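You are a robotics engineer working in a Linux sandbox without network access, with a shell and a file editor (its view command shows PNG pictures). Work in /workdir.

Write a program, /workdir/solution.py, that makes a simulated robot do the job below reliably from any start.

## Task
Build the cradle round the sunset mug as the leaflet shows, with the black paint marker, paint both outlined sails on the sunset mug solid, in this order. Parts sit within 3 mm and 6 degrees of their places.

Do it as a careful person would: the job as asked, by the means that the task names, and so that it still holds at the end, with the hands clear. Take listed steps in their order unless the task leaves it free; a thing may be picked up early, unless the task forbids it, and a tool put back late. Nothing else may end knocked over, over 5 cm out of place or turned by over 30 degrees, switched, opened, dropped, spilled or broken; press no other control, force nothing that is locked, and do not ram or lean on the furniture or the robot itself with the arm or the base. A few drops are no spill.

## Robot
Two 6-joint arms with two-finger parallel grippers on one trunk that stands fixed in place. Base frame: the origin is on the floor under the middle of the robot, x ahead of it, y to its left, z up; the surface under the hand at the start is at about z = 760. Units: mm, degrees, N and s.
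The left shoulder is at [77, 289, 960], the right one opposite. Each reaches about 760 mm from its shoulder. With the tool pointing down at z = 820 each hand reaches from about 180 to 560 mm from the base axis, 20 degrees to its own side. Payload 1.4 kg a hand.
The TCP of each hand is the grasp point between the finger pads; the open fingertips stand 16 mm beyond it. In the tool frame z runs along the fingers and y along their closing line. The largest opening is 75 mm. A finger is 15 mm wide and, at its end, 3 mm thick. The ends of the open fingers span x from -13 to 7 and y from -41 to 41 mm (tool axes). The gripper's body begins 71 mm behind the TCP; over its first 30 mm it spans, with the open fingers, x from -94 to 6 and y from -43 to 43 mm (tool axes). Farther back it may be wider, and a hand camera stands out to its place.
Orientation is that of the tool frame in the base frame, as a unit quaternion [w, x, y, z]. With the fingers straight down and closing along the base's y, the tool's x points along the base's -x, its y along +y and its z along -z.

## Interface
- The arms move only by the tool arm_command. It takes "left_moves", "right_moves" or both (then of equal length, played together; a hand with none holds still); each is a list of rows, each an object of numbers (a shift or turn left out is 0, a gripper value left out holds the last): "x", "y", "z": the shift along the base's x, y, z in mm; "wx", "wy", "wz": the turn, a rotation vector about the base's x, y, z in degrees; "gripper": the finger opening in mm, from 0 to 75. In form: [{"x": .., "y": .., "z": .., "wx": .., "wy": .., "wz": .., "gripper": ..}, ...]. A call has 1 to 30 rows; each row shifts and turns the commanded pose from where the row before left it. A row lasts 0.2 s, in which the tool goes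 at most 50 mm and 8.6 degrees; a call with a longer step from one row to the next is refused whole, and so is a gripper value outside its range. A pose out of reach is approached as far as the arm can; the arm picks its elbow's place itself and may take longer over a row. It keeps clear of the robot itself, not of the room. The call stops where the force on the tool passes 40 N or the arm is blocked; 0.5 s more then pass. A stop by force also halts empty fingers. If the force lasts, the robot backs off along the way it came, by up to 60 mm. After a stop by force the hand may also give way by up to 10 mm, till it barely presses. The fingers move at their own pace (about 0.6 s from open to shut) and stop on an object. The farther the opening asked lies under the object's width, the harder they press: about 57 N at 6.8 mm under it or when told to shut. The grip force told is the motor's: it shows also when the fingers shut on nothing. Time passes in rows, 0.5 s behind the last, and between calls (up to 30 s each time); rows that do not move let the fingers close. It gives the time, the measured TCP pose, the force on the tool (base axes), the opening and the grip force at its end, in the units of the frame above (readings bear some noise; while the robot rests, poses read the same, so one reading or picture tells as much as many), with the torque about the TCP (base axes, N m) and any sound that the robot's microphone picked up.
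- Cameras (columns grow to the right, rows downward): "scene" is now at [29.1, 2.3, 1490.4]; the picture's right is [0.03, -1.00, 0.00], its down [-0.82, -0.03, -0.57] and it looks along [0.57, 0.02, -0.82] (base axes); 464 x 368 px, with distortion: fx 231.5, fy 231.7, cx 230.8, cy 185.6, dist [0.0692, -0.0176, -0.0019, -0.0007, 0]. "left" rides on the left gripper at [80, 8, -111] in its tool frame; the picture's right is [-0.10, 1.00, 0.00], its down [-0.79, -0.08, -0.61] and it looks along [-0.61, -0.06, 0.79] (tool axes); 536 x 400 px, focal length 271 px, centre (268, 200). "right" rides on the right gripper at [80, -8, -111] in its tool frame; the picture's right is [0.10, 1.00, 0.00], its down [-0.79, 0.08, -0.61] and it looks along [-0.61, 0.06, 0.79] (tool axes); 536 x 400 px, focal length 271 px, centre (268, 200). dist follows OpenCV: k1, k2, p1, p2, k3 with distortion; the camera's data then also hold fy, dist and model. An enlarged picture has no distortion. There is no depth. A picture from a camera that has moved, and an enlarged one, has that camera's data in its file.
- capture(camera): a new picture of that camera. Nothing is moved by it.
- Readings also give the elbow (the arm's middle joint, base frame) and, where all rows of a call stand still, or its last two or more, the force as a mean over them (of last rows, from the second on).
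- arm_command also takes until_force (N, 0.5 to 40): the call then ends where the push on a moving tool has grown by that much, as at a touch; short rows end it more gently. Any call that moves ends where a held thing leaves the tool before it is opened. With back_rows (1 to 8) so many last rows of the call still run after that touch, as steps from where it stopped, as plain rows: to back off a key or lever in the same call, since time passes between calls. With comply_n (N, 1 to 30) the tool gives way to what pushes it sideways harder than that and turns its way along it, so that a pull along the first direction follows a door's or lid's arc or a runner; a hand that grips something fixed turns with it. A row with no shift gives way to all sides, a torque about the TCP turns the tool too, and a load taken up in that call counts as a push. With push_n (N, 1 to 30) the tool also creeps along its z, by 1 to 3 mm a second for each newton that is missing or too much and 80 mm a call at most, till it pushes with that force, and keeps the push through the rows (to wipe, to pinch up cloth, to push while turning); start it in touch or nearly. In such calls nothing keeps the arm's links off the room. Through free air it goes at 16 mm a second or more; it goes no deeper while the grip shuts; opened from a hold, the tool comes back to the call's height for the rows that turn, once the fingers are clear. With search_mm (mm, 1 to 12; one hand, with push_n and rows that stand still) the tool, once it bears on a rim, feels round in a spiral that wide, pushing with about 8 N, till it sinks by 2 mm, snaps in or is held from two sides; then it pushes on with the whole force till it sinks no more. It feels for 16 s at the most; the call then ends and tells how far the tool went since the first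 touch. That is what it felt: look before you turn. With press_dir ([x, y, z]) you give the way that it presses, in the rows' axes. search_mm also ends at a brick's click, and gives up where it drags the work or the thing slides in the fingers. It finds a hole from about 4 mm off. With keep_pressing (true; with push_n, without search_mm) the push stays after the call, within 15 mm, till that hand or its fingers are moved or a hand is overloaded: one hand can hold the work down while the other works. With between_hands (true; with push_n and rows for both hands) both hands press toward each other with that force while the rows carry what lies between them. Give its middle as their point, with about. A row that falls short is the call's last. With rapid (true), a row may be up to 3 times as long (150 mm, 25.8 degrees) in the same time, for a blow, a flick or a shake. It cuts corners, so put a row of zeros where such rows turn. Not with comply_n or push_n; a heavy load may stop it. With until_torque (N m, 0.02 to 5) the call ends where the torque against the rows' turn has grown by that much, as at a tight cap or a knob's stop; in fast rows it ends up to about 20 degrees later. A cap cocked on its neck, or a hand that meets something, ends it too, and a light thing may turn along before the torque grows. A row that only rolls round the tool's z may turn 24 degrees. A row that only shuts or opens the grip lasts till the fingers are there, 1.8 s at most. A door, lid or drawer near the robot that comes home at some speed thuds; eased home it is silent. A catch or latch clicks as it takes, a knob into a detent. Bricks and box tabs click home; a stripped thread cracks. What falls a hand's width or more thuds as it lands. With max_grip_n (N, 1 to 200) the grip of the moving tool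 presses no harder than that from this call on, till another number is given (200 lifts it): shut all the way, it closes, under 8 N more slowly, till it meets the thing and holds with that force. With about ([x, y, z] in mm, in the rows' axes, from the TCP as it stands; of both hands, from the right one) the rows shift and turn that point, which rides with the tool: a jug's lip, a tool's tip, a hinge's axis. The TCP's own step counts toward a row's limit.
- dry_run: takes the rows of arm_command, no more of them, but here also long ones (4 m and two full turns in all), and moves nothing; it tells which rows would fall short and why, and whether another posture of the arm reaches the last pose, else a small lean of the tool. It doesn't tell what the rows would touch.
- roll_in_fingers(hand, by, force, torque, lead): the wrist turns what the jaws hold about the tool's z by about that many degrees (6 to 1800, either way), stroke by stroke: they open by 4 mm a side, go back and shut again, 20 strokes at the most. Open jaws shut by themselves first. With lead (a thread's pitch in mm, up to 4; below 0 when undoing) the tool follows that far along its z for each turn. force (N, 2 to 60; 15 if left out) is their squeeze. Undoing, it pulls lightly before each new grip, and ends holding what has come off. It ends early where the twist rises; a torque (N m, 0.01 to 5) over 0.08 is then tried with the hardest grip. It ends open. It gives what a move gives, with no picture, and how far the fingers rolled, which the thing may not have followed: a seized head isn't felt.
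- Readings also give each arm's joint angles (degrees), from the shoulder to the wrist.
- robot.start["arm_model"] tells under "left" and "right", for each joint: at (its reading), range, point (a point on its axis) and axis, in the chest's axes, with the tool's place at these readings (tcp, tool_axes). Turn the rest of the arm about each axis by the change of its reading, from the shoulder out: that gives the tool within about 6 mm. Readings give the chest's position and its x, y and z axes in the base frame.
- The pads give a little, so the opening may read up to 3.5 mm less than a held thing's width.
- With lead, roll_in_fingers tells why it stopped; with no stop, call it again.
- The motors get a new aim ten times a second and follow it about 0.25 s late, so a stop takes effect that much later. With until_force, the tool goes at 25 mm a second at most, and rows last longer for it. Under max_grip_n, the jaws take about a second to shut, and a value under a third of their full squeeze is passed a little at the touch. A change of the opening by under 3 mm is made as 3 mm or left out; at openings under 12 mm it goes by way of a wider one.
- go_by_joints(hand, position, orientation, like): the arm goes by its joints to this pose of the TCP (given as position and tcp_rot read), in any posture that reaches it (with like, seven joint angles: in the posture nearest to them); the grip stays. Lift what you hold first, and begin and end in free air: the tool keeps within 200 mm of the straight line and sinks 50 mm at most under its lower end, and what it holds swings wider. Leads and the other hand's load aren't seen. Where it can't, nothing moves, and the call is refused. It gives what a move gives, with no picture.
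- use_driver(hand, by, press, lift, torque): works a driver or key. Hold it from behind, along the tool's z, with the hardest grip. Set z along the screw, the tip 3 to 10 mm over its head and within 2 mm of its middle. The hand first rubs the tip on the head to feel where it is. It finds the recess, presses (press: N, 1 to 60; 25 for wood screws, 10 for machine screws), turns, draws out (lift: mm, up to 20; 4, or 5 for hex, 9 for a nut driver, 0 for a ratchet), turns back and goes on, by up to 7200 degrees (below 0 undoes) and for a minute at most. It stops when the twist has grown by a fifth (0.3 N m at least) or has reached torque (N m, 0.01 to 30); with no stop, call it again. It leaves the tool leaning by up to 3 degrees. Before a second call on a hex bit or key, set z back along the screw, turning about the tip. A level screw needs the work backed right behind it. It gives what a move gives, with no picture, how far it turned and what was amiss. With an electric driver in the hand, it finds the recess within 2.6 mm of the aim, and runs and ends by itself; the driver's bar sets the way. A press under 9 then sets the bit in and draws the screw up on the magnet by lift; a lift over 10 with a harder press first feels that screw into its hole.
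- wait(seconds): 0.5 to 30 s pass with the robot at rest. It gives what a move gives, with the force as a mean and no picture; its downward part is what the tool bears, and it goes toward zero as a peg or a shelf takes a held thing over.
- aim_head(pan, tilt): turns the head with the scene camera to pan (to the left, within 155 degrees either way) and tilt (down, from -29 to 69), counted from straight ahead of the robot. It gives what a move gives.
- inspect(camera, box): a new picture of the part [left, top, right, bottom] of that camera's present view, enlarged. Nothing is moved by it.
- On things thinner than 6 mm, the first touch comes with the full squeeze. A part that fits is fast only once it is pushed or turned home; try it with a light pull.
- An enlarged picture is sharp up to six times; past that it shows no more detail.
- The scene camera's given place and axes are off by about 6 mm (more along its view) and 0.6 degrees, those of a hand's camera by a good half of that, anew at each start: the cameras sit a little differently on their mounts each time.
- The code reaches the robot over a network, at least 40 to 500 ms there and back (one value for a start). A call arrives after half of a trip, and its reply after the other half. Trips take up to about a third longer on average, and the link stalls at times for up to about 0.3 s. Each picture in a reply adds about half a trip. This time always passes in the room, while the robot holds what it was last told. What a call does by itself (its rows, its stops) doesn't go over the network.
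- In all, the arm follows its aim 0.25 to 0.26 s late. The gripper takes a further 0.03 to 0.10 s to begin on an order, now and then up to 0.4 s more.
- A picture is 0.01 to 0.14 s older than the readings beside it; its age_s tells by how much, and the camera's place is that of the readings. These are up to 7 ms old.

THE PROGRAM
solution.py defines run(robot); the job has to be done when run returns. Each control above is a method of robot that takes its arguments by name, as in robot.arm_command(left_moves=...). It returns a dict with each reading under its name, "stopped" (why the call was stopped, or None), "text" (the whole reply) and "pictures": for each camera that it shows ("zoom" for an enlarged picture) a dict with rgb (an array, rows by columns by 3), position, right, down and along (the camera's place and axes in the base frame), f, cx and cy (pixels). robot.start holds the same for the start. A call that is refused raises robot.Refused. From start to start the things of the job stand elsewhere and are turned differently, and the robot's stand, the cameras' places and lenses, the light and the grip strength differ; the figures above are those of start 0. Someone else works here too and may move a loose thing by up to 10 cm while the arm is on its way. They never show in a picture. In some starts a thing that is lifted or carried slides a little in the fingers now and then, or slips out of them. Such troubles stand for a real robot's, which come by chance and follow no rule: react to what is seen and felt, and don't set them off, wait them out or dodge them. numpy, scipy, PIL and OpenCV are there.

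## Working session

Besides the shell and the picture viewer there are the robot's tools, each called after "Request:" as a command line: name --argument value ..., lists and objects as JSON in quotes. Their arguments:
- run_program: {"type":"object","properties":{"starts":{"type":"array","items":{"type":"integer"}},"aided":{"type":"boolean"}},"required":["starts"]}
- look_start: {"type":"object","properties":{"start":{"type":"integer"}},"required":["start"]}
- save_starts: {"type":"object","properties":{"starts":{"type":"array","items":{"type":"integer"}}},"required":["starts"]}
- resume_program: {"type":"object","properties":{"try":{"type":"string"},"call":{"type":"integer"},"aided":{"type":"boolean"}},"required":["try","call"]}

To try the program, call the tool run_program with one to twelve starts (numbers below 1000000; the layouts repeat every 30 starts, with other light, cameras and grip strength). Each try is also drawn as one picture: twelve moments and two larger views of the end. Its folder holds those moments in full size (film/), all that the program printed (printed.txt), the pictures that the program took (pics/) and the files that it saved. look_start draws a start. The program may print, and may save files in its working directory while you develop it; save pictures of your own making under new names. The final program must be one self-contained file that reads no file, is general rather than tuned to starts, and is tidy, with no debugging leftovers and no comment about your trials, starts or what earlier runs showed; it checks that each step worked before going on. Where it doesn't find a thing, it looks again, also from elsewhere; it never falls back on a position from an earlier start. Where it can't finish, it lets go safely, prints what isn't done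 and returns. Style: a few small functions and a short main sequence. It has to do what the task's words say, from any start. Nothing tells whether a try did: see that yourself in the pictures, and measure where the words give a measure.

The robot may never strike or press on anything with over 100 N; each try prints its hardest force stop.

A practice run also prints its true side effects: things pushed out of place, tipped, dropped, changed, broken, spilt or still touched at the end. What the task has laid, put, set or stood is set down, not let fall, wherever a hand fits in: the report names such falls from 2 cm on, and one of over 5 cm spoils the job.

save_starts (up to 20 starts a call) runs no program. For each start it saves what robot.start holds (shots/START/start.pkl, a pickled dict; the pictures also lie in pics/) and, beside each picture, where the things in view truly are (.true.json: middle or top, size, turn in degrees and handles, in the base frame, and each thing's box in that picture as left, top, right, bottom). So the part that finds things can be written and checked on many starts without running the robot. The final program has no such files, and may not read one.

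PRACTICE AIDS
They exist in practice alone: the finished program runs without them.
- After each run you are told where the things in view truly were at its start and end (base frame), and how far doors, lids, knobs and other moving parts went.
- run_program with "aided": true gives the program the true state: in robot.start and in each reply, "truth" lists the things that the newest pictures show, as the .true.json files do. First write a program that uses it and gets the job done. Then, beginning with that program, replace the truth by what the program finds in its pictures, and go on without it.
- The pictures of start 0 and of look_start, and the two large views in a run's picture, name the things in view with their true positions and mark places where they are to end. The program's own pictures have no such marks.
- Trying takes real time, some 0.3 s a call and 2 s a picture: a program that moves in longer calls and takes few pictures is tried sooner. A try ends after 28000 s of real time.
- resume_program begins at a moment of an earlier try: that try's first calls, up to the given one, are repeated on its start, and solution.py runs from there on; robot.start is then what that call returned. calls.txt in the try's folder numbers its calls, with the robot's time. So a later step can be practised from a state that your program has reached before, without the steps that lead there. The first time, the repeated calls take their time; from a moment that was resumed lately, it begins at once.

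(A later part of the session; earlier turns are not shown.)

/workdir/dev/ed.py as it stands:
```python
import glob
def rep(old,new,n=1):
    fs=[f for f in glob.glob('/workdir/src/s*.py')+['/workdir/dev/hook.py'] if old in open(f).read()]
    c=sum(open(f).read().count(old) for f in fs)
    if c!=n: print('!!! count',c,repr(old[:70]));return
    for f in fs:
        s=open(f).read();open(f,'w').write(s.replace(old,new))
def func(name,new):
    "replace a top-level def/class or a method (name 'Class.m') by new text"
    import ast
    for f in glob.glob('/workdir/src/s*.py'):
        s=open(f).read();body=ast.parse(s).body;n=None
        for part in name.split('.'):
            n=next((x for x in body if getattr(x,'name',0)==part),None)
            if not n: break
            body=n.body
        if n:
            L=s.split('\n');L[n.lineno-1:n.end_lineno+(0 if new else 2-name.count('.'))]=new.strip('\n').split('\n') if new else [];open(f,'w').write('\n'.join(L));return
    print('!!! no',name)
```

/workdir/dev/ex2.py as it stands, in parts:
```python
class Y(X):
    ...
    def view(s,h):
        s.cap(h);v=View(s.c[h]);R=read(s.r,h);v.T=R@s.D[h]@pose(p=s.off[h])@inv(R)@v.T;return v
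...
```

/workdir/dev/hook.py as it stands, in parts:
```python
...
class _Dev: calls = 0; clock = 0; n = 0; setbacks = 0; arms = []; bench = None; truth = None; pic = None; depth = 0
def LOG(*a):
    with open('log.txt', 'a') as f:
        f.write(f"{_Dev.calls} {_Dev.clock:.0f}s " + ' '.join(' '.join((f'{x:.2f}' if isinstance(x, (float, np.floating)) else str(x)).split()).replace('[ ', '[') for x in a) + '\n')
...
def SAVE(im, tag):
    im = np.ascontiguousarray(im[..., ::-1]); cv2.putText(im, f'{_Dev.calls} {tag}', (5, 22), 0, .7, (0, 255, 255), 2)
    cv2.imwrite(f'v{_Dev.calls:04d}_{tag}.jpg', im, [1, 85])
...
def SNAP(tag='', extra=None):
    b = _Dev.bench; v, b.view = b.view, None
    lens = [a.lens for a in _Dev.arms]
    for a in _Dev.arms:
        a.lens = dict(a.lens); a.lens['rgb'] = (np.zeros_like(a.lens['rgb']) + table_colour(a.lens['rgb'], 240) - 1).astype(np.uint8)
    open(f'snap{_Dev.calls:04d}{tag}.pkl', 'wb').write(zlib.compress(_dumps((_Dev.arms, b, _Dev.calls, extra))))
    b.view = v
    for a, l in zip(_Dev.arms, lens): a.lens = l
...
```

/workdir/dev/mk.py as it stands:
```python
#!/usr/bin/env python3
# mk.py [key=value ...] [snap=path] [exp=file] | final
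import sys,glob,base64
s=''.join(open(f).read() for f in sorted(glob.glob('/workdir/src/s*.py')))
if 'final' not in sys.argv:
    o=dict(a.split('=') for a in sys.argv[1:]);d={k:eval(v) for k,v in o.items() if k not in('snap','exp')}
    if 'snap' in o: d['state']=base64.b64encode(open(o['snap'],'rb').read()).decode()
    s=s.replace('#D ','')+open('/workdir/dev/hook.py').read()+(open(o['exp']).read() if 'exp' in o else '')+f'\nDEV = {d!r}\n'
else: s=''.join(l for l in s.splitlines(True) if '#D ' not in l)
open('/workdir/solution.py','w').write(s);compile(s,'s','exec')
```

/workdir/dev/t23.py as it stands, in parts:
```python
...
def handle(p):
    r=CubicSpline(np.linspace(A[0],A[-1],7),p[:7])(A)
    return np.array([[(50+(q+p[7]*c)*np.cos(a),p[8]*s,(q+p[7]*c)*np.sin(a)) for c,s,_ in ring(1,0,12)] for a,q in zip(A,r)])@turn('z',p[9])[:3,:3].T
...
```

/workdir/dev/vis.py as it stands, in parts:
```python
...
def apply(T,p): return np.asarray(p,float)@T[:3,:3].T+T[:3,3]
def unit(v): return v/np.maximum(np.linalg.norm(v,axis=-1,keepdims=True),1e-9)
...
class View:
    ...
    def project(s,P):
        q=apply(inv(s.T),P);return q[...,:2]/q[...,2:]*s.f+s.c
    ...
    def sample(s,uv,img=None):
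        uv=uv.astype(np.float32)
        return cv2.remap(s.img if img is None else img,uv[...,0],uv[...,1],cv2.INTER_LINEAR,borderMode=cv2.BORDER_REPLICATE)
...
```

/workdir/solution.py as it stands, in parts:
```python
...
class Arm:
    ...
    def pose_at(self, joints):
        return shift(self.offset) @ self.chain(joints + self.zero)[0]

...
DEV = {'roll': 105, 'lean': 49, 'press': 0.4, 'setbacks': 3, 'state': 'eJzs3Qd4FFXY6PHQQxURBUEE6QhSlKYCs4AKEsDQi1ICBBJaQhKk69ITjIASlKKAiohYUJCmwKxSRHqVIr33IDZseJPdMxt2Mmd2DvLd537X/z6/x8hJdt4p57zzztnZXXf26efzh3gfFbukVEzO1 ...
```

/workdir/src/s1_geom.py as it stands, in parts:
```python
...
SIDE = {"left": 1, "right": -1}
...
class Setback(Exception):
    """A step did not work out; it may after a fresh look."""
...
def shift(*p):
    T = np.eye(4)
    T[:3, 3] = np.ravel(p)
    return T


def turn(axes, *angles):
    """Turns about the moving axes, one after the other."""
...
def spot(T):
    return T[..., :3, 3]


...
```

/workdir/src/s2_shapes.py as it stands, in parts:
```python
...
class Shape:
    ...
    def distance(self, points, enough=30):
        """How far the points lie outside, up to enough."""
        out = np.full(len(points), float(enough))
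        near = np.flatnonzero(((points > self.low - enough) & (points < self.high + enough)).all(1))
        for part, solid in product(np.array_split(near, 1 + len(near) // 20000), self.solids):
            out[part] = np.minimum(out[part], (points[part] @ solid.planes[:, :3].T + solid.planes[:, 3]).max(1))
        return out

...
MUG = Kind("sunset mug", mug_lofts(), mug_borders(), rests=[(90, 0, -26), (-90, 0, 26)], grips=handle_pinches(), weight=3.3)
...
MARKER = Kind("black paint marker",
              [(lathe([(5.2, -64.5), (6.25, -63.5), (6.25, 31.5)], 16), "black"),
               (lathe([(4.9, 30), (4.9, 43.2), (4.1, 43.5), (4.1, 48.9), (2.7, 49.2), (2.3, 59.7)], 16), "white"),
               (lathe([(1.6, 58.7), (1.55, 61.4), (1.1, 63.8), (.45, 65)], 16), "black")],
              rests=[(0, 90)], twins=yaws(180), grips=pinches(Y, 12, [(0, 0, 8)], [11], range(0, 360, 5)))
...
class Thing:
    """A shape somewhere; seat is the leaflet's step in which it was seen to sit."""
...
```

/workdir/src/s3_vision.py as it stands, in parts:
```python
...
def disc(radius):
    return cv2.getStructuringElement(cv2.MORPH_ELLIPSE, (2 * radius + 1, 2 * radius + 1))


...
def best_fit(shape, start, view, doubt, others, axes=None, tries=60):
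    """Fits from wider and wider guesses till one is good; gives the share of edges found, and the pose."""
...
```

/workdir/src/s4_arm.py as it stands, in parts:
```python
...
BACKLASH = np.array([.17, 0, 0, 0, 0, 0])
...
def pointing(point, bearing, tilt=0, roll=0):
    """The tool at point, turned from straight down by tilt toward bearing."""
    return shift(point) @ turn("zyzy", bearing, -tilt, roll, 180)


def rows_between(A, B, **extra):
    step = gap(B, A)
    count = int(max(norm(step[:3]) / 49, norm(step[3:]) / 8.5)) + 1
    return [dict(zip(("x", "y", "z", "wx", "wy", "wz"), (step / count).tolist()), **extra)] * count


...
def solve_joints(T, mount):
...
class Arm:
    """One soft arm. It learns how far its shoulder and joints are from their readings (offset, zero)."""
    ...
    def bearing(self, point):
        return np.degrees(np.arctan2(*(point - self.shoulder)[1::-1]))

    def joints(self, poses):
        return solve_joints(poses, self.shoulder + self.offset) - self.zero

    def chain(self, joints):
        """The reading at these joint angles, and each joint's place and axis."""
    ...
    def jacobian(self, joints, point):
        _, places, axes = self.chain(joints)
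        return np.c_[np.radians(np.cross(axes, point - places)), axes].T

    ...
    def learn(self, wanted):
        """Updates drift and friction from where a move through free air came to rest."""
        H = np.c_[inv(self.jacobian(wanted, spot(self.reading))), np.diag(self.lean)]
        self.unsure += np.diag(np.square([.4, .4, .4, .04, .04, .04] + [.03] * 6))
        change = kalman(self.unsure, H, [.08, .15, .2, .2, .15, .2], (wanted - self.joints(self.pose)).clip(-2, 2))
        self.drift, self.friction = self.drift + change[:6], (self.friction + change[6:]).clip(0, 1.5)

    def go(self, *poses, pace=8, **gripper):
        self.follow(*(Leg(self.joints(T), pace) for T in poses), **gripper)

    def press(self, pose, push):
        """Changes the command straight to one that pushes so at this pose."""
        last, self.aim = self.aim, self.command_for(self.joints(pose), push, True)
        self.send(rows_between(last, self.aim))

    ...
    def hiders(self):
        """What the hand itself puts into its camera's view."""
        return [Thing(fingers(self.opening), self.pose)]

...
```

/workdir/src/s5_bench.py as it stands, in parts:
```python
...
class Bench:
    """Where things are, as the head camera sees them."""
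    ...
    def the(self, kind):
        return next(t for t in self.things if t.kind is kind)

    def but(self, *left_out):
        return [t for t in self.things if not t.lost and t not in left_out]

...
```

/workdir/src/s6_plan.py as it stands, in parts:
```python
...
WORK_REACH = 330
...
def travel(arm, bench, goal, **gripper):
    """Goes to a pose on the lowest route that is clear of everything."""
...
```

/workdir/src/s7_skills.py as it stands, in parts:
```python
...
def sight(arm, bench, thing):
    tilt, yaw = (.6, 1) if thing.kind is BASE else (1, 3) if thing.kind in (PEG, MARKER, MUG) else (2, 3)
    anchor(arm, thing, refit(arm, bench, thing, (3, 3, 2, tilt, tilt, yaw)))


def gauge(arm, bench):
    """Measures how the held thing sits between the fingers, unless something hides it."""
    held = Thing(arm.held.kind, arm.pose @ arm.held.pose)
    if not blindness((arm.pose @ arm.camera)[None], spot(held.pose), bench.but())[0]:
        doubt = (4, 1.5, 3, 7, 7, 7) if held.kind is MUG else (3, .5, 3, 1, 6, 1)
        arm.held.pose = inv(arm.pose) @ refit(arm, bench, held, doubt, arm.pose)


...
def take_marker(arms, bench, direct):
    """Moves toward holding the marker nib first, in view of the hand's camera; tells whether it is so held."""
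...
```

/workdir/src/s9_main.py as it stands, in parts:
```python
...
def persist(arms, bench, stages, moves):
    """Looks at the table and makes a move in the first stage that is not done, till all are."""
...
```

```bash
cd /workdir/dev && cat > ../src/s8_paint.py <<'E'
# ---------------------------------------------------------------- painting

# The sails' outlines on the mug's print: along its axis, and round it toward the handle.
SAILS = [[(-20.6, -2.8), (-21.7, -9.8), (-17.5, -10), (-15, -9.2), (-12, -8.3), (-9.5, -7.2), (-3, -3.8), (3.7, 1.2), (3.4, 1.8),
          (-4.5, -1.1), (-11.6, -2.6), (-17, -2.8)],
         [(-20.2, -.5), (-12.5, -.1), (-3, .8), (.5, .9), (.5, 1.7), (-5, 1.7), (-9, 1.9), (-13, 2.7), (-17, 4), (-20.8, 5.6)]]
CHART, CHART_SIZE, DOTS = np.array([-26, -15]), (260, 350), 10  # the print's unrolled part: corner, pixels, pixels a mm
NIB, NIB_RADIUS, PITCH, PRESS = (0, 0, 64.2), .8, .8, .75


def on_mug(pixels, lift=0.):
    u, w = np.moveaxis(np.asarray(pixels) / DOTS + CHART, -1, 0)
    return np.stack([(41 + lift) * np.sin(w / 41), (41 + lift) * np.cos(w / 41), u], -1)


def sail_masks():
    return [cv2.fillPoly(np.zeros(CHART_SIZE, np.uint8), [np.int32((sail - CHART) * DOTS + .5)], 1) for sail in SAILS]


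class Pen:
    """Moves the held marker's nib by three joints alone, so that the others' friction keeps them still.

    The first joint sweeps it along the mug, the elbow draws it nearer and the soft wrist rests it on the glaze."""

    def __init__(self, arm, bench):
        self.arm, self.bench, self.mug = arm, bench, bench.the(MUG)
        self.down, self.depth, self.slip = False, 0, np.zeros(2)
        arm.offset = arm.calibrated_offset
        travel(arm, bench, self.stance((350, 130), 25))
        sight(arm, bench, self.mug)
        gauge(arm, bench)

    def stance(self, pixel, height):
        """The tool's pose with the nib over a place, seen from the side, ahead of the wrist."""
        arm, point = self.arm, apply(self.mug.pose, on_mug(pixel, height))
        nib = apply(arm.held.pose, NIB)
        aside = turn("y", DEV['swing'] - np.degrees(np.arctan2(nib[0] + 44, nib[2] + 166.3))) @ shift(-nib)
        return pointing(point, arm.bearing(point), DEV['lean'], DEV['roll']) @ aside

    def poise(self, pixel):
        """Brings the nib over a place and a little beyond it, with no joint pulling."""
        arm = self.arm
        goal = self.stance(pixel - np.array([0, 95]), 8)
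        arm.go(shift(8 * Z) @ arm.pose, shift(8 * Z) @ goal, goal, pace=5)
        arm.learn(arm.joints(goal))
        arm.lean *= 0
        arm.press(arm.pose, np.zeros(3))
        self.command, self.pivot = solve_joints(arm.aim, arm.shoulder), arm.shoulder + arm.offset
        self.look()

    def look(self):
        """Finds the mug and the marker in a new picture, and from them where the nib is or would land."""
        arm, mug = self.arm, self.mug
        marker = Thing(MARKER, arm.pose @ arm.held.pose)
        self.view = arm.look(mug.corners, 4)
        held, pose = best_fit(MARKER, marker.pose, self.view, (1, .3, 1, .5, 2, .5), arm.hiders(), arm.pose, 15)
        share, self.seen = best_fit(MUG, mug.pose, self.view, (1, 1, 1, .05, .05, .05), self.bench.but(mug) + arm.hiders() + [marker], tries=3)
        if min(held, share) < .4:
            raise Setback("the marker or the mug is not seen where it should be")
        arm.held.pose = inv(arm.pose) @ pose
        arm.offset = arm.offset + spot(mug.pose) - spot(self.seen)
        nib = apply(arm.pose @ arm.held.pose, NIB)
        ray = unit(nib - spot(arm.pose @ arm.camera))
        if self.down:
            self.depth = self.way_to_glaze(nib, ray)
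        self.moves = arm.jacobian(arm.joints(arm.pose), nib)[:3]
        self.drop = self.way_to_glaze(nib + self.depth * ray, self.moves[:, 3])
        self.nib = nib + self.depth * ray + self.drop * self.moves[:, 3]
        self.at = self.polar(self.nib)
        #D _Dev.rec.append(dict(call=_Dev.calls, cam=self.view.pose, seen=self.seen, marker=pose, down=self.down, command=self.command.copy(), q=solve_joints(arm.reading, arm.shoulder), nib=apply(inv(mug.pose), self.nib), at=self.at, depth=self.depth, drop=self.drop, shares=(held, share)))

    def way_to_glaze(self, point, direction):
        """How many times direction takes the nib from point to the glaze, or nearest to it."""
        p, d = apply(inv(self.mug.pose), point)[:2], (direction @ self.mug.pose[:3, :3])[:2]
        return (-p @ d - np.sqrt(max(0, (p @ d) ** 2 - d @ d * (p @ p - (41 + NIB_RADIUS) ** 2)))) / (d @ d)

    def polar(self, points):
        """How far round the shoulder, and how far from it."""
        x, y, _ = (points - self.pivot).T
        return np.stack([WORK_REACH * np.arctan2(y, x), np.hypot(x, y)], -1)

    def wrist_lag(self):
        return (self.command - solve_joints(self.arm.reading, self.arm.shoulder))[3]

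    def send(self, sweep=0., draw=0., wrist=0.):
        """Changes the three joints' commands gently, keeping the nib's push on the glaze as it was."""
        arm, rows = self.arm, []
        change = np.array([sweep, 0, draw, wrist + (self.landing_lag + PRESS - self.wrist_lag() if self.down else 0), 0, 0])
        count = int(abs(change).max() / .35) + 1
        for _ in range(count):
            self.command += change / count
            last, arm.aim = arm.aim, arm.chain(self.command)[0]
            rows += rows_between(last, arm.aim)
        arm.send(rows + [{"x": 0}])
        self.look()

    def play(self, way):
        """The part of its play that the first joint's command can safely cross to turn this way."""
        turned, self.arm.lean[0] = way - self.arm.lean[0], way
        return turned * (self.arm.friction[0] + BACKLASH[0]) / 2

    def sweep(self, goal):
        """Sweeps the nib to this side place, in ever smaller steps since it goes in jerks."""
        way = np.sign(goal - self.at[0])
        for _ in range(20):
            left = way * (goal - self.at[0])
            if left < .65:
                break
            self.send(sweep=self.play(way) + way * np.degrees(max(left - 2, .6) / WORK_REACH))

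    def draw(self, goal):
        """Draws the nib in to this distance."""
        for _ in range(20):
            if self.at[1] < goal + .2:
                break
            wrist = self.way_to_glaze(self.nib - .1 * self.moves[:, 2], self.moves[:, 3]) / .1
            gain = self.at[1] - self.polar(self.nib + .1 * (wrist * self.moves[:, 3] - self.moves[:, 2]))[1]
            step = max(.07 * (self.at[1] - goal) / gain, .15)
            self.send(draw=-step, wrist=step * wrist * (self.down or self.drop > 2.5))

    def lower(self):
        self.send(wrist=self.drop - .3)
        self.landing_lag, self.down = self.wrist_lag(), True
        self.send(wrist=self.drop)
        self.send()

    def lift(self):
        self.send(sweep=self.play(0))
        self.down = False
        self.send(wrist=-4)

    def hatch(self, mask):
        """Paints a patch of the chart in rows, from its far side."""
        pixels = np.argwhere(mask)[:, ::-1] + self.slip
        self.poise(pixels[pixels[:, 1] < pixels[:, 1].min() + 4].mean(0))
        places = self.polar(apply(self.mug.pose, on_mug(pixels, NIB_RADIUS)))
        row, last = places[:, 1].max() - .1, places[:, 1].min() + .1

        def ends(at):
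            span = places[abs(places[:, 1] - at.clip(last, None)) < .15, 0]
            return sorted((span.min(), span.max()), key=lambda end: abs(end - self.at[0]))

        while True:
            self.sweep(np.clip(self.at[0], *sorted(ends(row))))
            self.draw(row)
            if not self.down:
                self.lower()
            row = min(row, self.at[1])
            for end in ends(row):
                self.sweep(end)
            #D LOG('  row', row, 'at', self.at, 'ends', np.array(ends(row)), 'depth', self.depth, 'lag', self.landing_lag, self.wrist_lag())
            if row < last + .35:
                return self.lift()
            row = max(row - PITCH, last)


E
cat > x_paint.py <<'E'
_Dev.rec = []
def chart(pen, tag):
    pts = apply(pen.seen, on_mug([(0, 0), (350, 0), (0, 260), (350, 260)]))
    v = pen.view; px = np.dstack(np.meshgrid(np.arange(0, 350, .5), np.arange(0, 260, .5)))
    U = (sample(v.image, v.project(apply(pen.seen, on_mug(px)))) * 190).clip(0, 255).astype(np.uint8)
    for s in SAILS: cv2.polylines(U, [np.int32(((s - CHART) * DOTS + pen.slip) * 2)], True, (255, 0, 255), 1)
    SAVE(U, tag)
def experiment(robot):
    arms, bench = [Arm(robot, side) for side in SIDE], Bench(robot)
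    arm = arms[1]
    if not arm.held:
        persist(arms, bench, (lambda a, b: take_marker(a, b, True),), 5)
        SNAP('m')
    try:
        pen = Pen(arm, bench)
        pen.poise((400, 160)); chart(pen, 'chart')
        for m in sail_masks():
            pen.hatch(cv2.erode(m, disc(2)))
            pen.poise((400, 160)); chart(pen, 'chart')
        for k, (DEV['lean'], DEV['swing'], DEV['roll']) in enumerate([(52, 15, 105), (52, 10, 105), (49, 8, 105), (49, 4, 105), (46, 3, 105), (44, 0, 105), (46, 0, 95), (44, 0, 92), (40, 0, 90), (40, 0, 80), (33, 0, 80), (30, -10, 80)]):
            pen.poise((-120 + 45 * (k // 4), 150 + 35 * (k % 4)))
            pen.lower(); _Dev.rec[-1]['tag'] = 'dot'; pen.lift()
        DEV['lean'], DEV['swing'], DEV['roll'] = 30, 15, 100
        pen.poise((300, 160))
    finally: pickle.dump((_Dev.rec, arm.lens), open('rec.pkl', 'wb'))
E
python3 mk.py snap=../runs/031_start7/snap0731m.pkl exp=x_paint.py roll=103 lean=46 swing=0 setbacks=3
```

```text
(no output)
```

```bash
cd /workdir/dev && python3 - <<'E'
from ed import *
rep('''        goal = self.stance(pixel - np.array([0, 95]), 8)
''','''        goal = arm.pose_at(arm.joints(self.stance(pixel - np.array([0, 30]), NIB_RADIUS)) - (0, 0, 0, 2.4, 0, 0))
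''')
E
python3 mk.py snap=../runs/031_start7/snap0731m.pkl exp=x_paint.py roll=103 lean=46 swing=0 setbacks=3; grep -n "goal = arm.pose_at" ../solution.py
```

```text
1427:        goal = arm.pose_at(arm.joints(self.stance(pixel - np.array([0, 30]), NIB_RADIUS)) - (0, 0, 0, 2.4, 0, 0))
```

Request:
resume_program --try "031_start7" --call 731

```text
start 7: the program ran to its end; ended at 2253 s after 506 calls; force stops 0; side effects: none; picture: runs/034_start7/film.png
truly, at the start (base frame, mm): vee block middle [476.0, 230.0, 792.0], turned -87.0 degrees; vee block middle [528.0, 233.0, 792.0], turned -87.0 degrees; stop peg middle [506.0, 154.0, 802.0], turned -87.0 degrees; stop peg middle [508.0, 110.0, 802.0], turned -87.0 degrees; stop peg middle [511.0, 66.0, 802.0], turned -87.0 degrees; hand rest middle [426.0, 386.0, 799.0], turned -92.0 degrees; cork pad middle [509.0, 418.0, 773.0], turned -95.0 degrees; sunset mug middle [640.0, -15.0, 792.0], turned -83.0 degrees; black paint marker middle [476.0, -72.0, 766.0], turned 151.0 degrees; small ware board middle [503.0, 213.0, 770.0], turned -87.0 degrees; wheel head middle [665.0, 300.0, 816.0], turned to -0.0 degrees (shut 0.0, open 360.0)
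truly, at the end (base frame, mm): vee block middle [390.0, -225.0, 795.0], turned -174.0 degrees; vee block middle [396.0, -285.0, 795.0], turned 6.0 degrees; stop peg middle [400.0, -313.0, 805.0], turned -165.0 degrees; stop peg middle [388.0, -199.0, 805.0], turned 22.0 degrees; stop peg middle [340.0, -293.0, 805.0], turned -103.0 degrees; hand rest middle [464.0, -260.0, 806.0], turned -174.0 degrees; cork pad middle [464.0, -260.0, 842.0], turned 6.0 degrees; sunset mug middle [372.0, -258.0, 844.0], turned 6.0 degrees; black paint marker middle [368.0, -203.0, 921.0], turned -4.0 degrees; nib of the black marker middle [404.0, -248.0, 892.0], slid to -0.0 (shut 0.0, open 3.0); cradle base middle [401.0, -255.0, 771.0], turned 6.0 degrees; cap of the black marker middle [544.0, -385.0, 766.0], turned -57.0 degrees; test tile middle [530.0, -540.0, 763.0], turned -82.0 degrees; cap of the grey marker middle [720.0, -357.0, 770.0], turned -50.0 degrees; red paint marker middle [660.0, -495.0, 766.0], turned 14.0 degrees; cap of the peach marker middle [743.0, -383.0, 770.0], turned -50.0 degrees
truly, parts that move: wheel head turns from 0 (shut) to 360 (open) degrees: -0 at the start, -0 to -0 on the way, -0 at the end; hair dryer switch slides from 0 (shut) to 16 (open) mm: -0 at the start, -0 to -0 on the way, -0 at the end; nib of the black marker slides from 0 (shut) to 3 (open) mm: -0 at the start, -0 to -0 on the way, -0 at the end
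clock 2252.1 calls 1237
```

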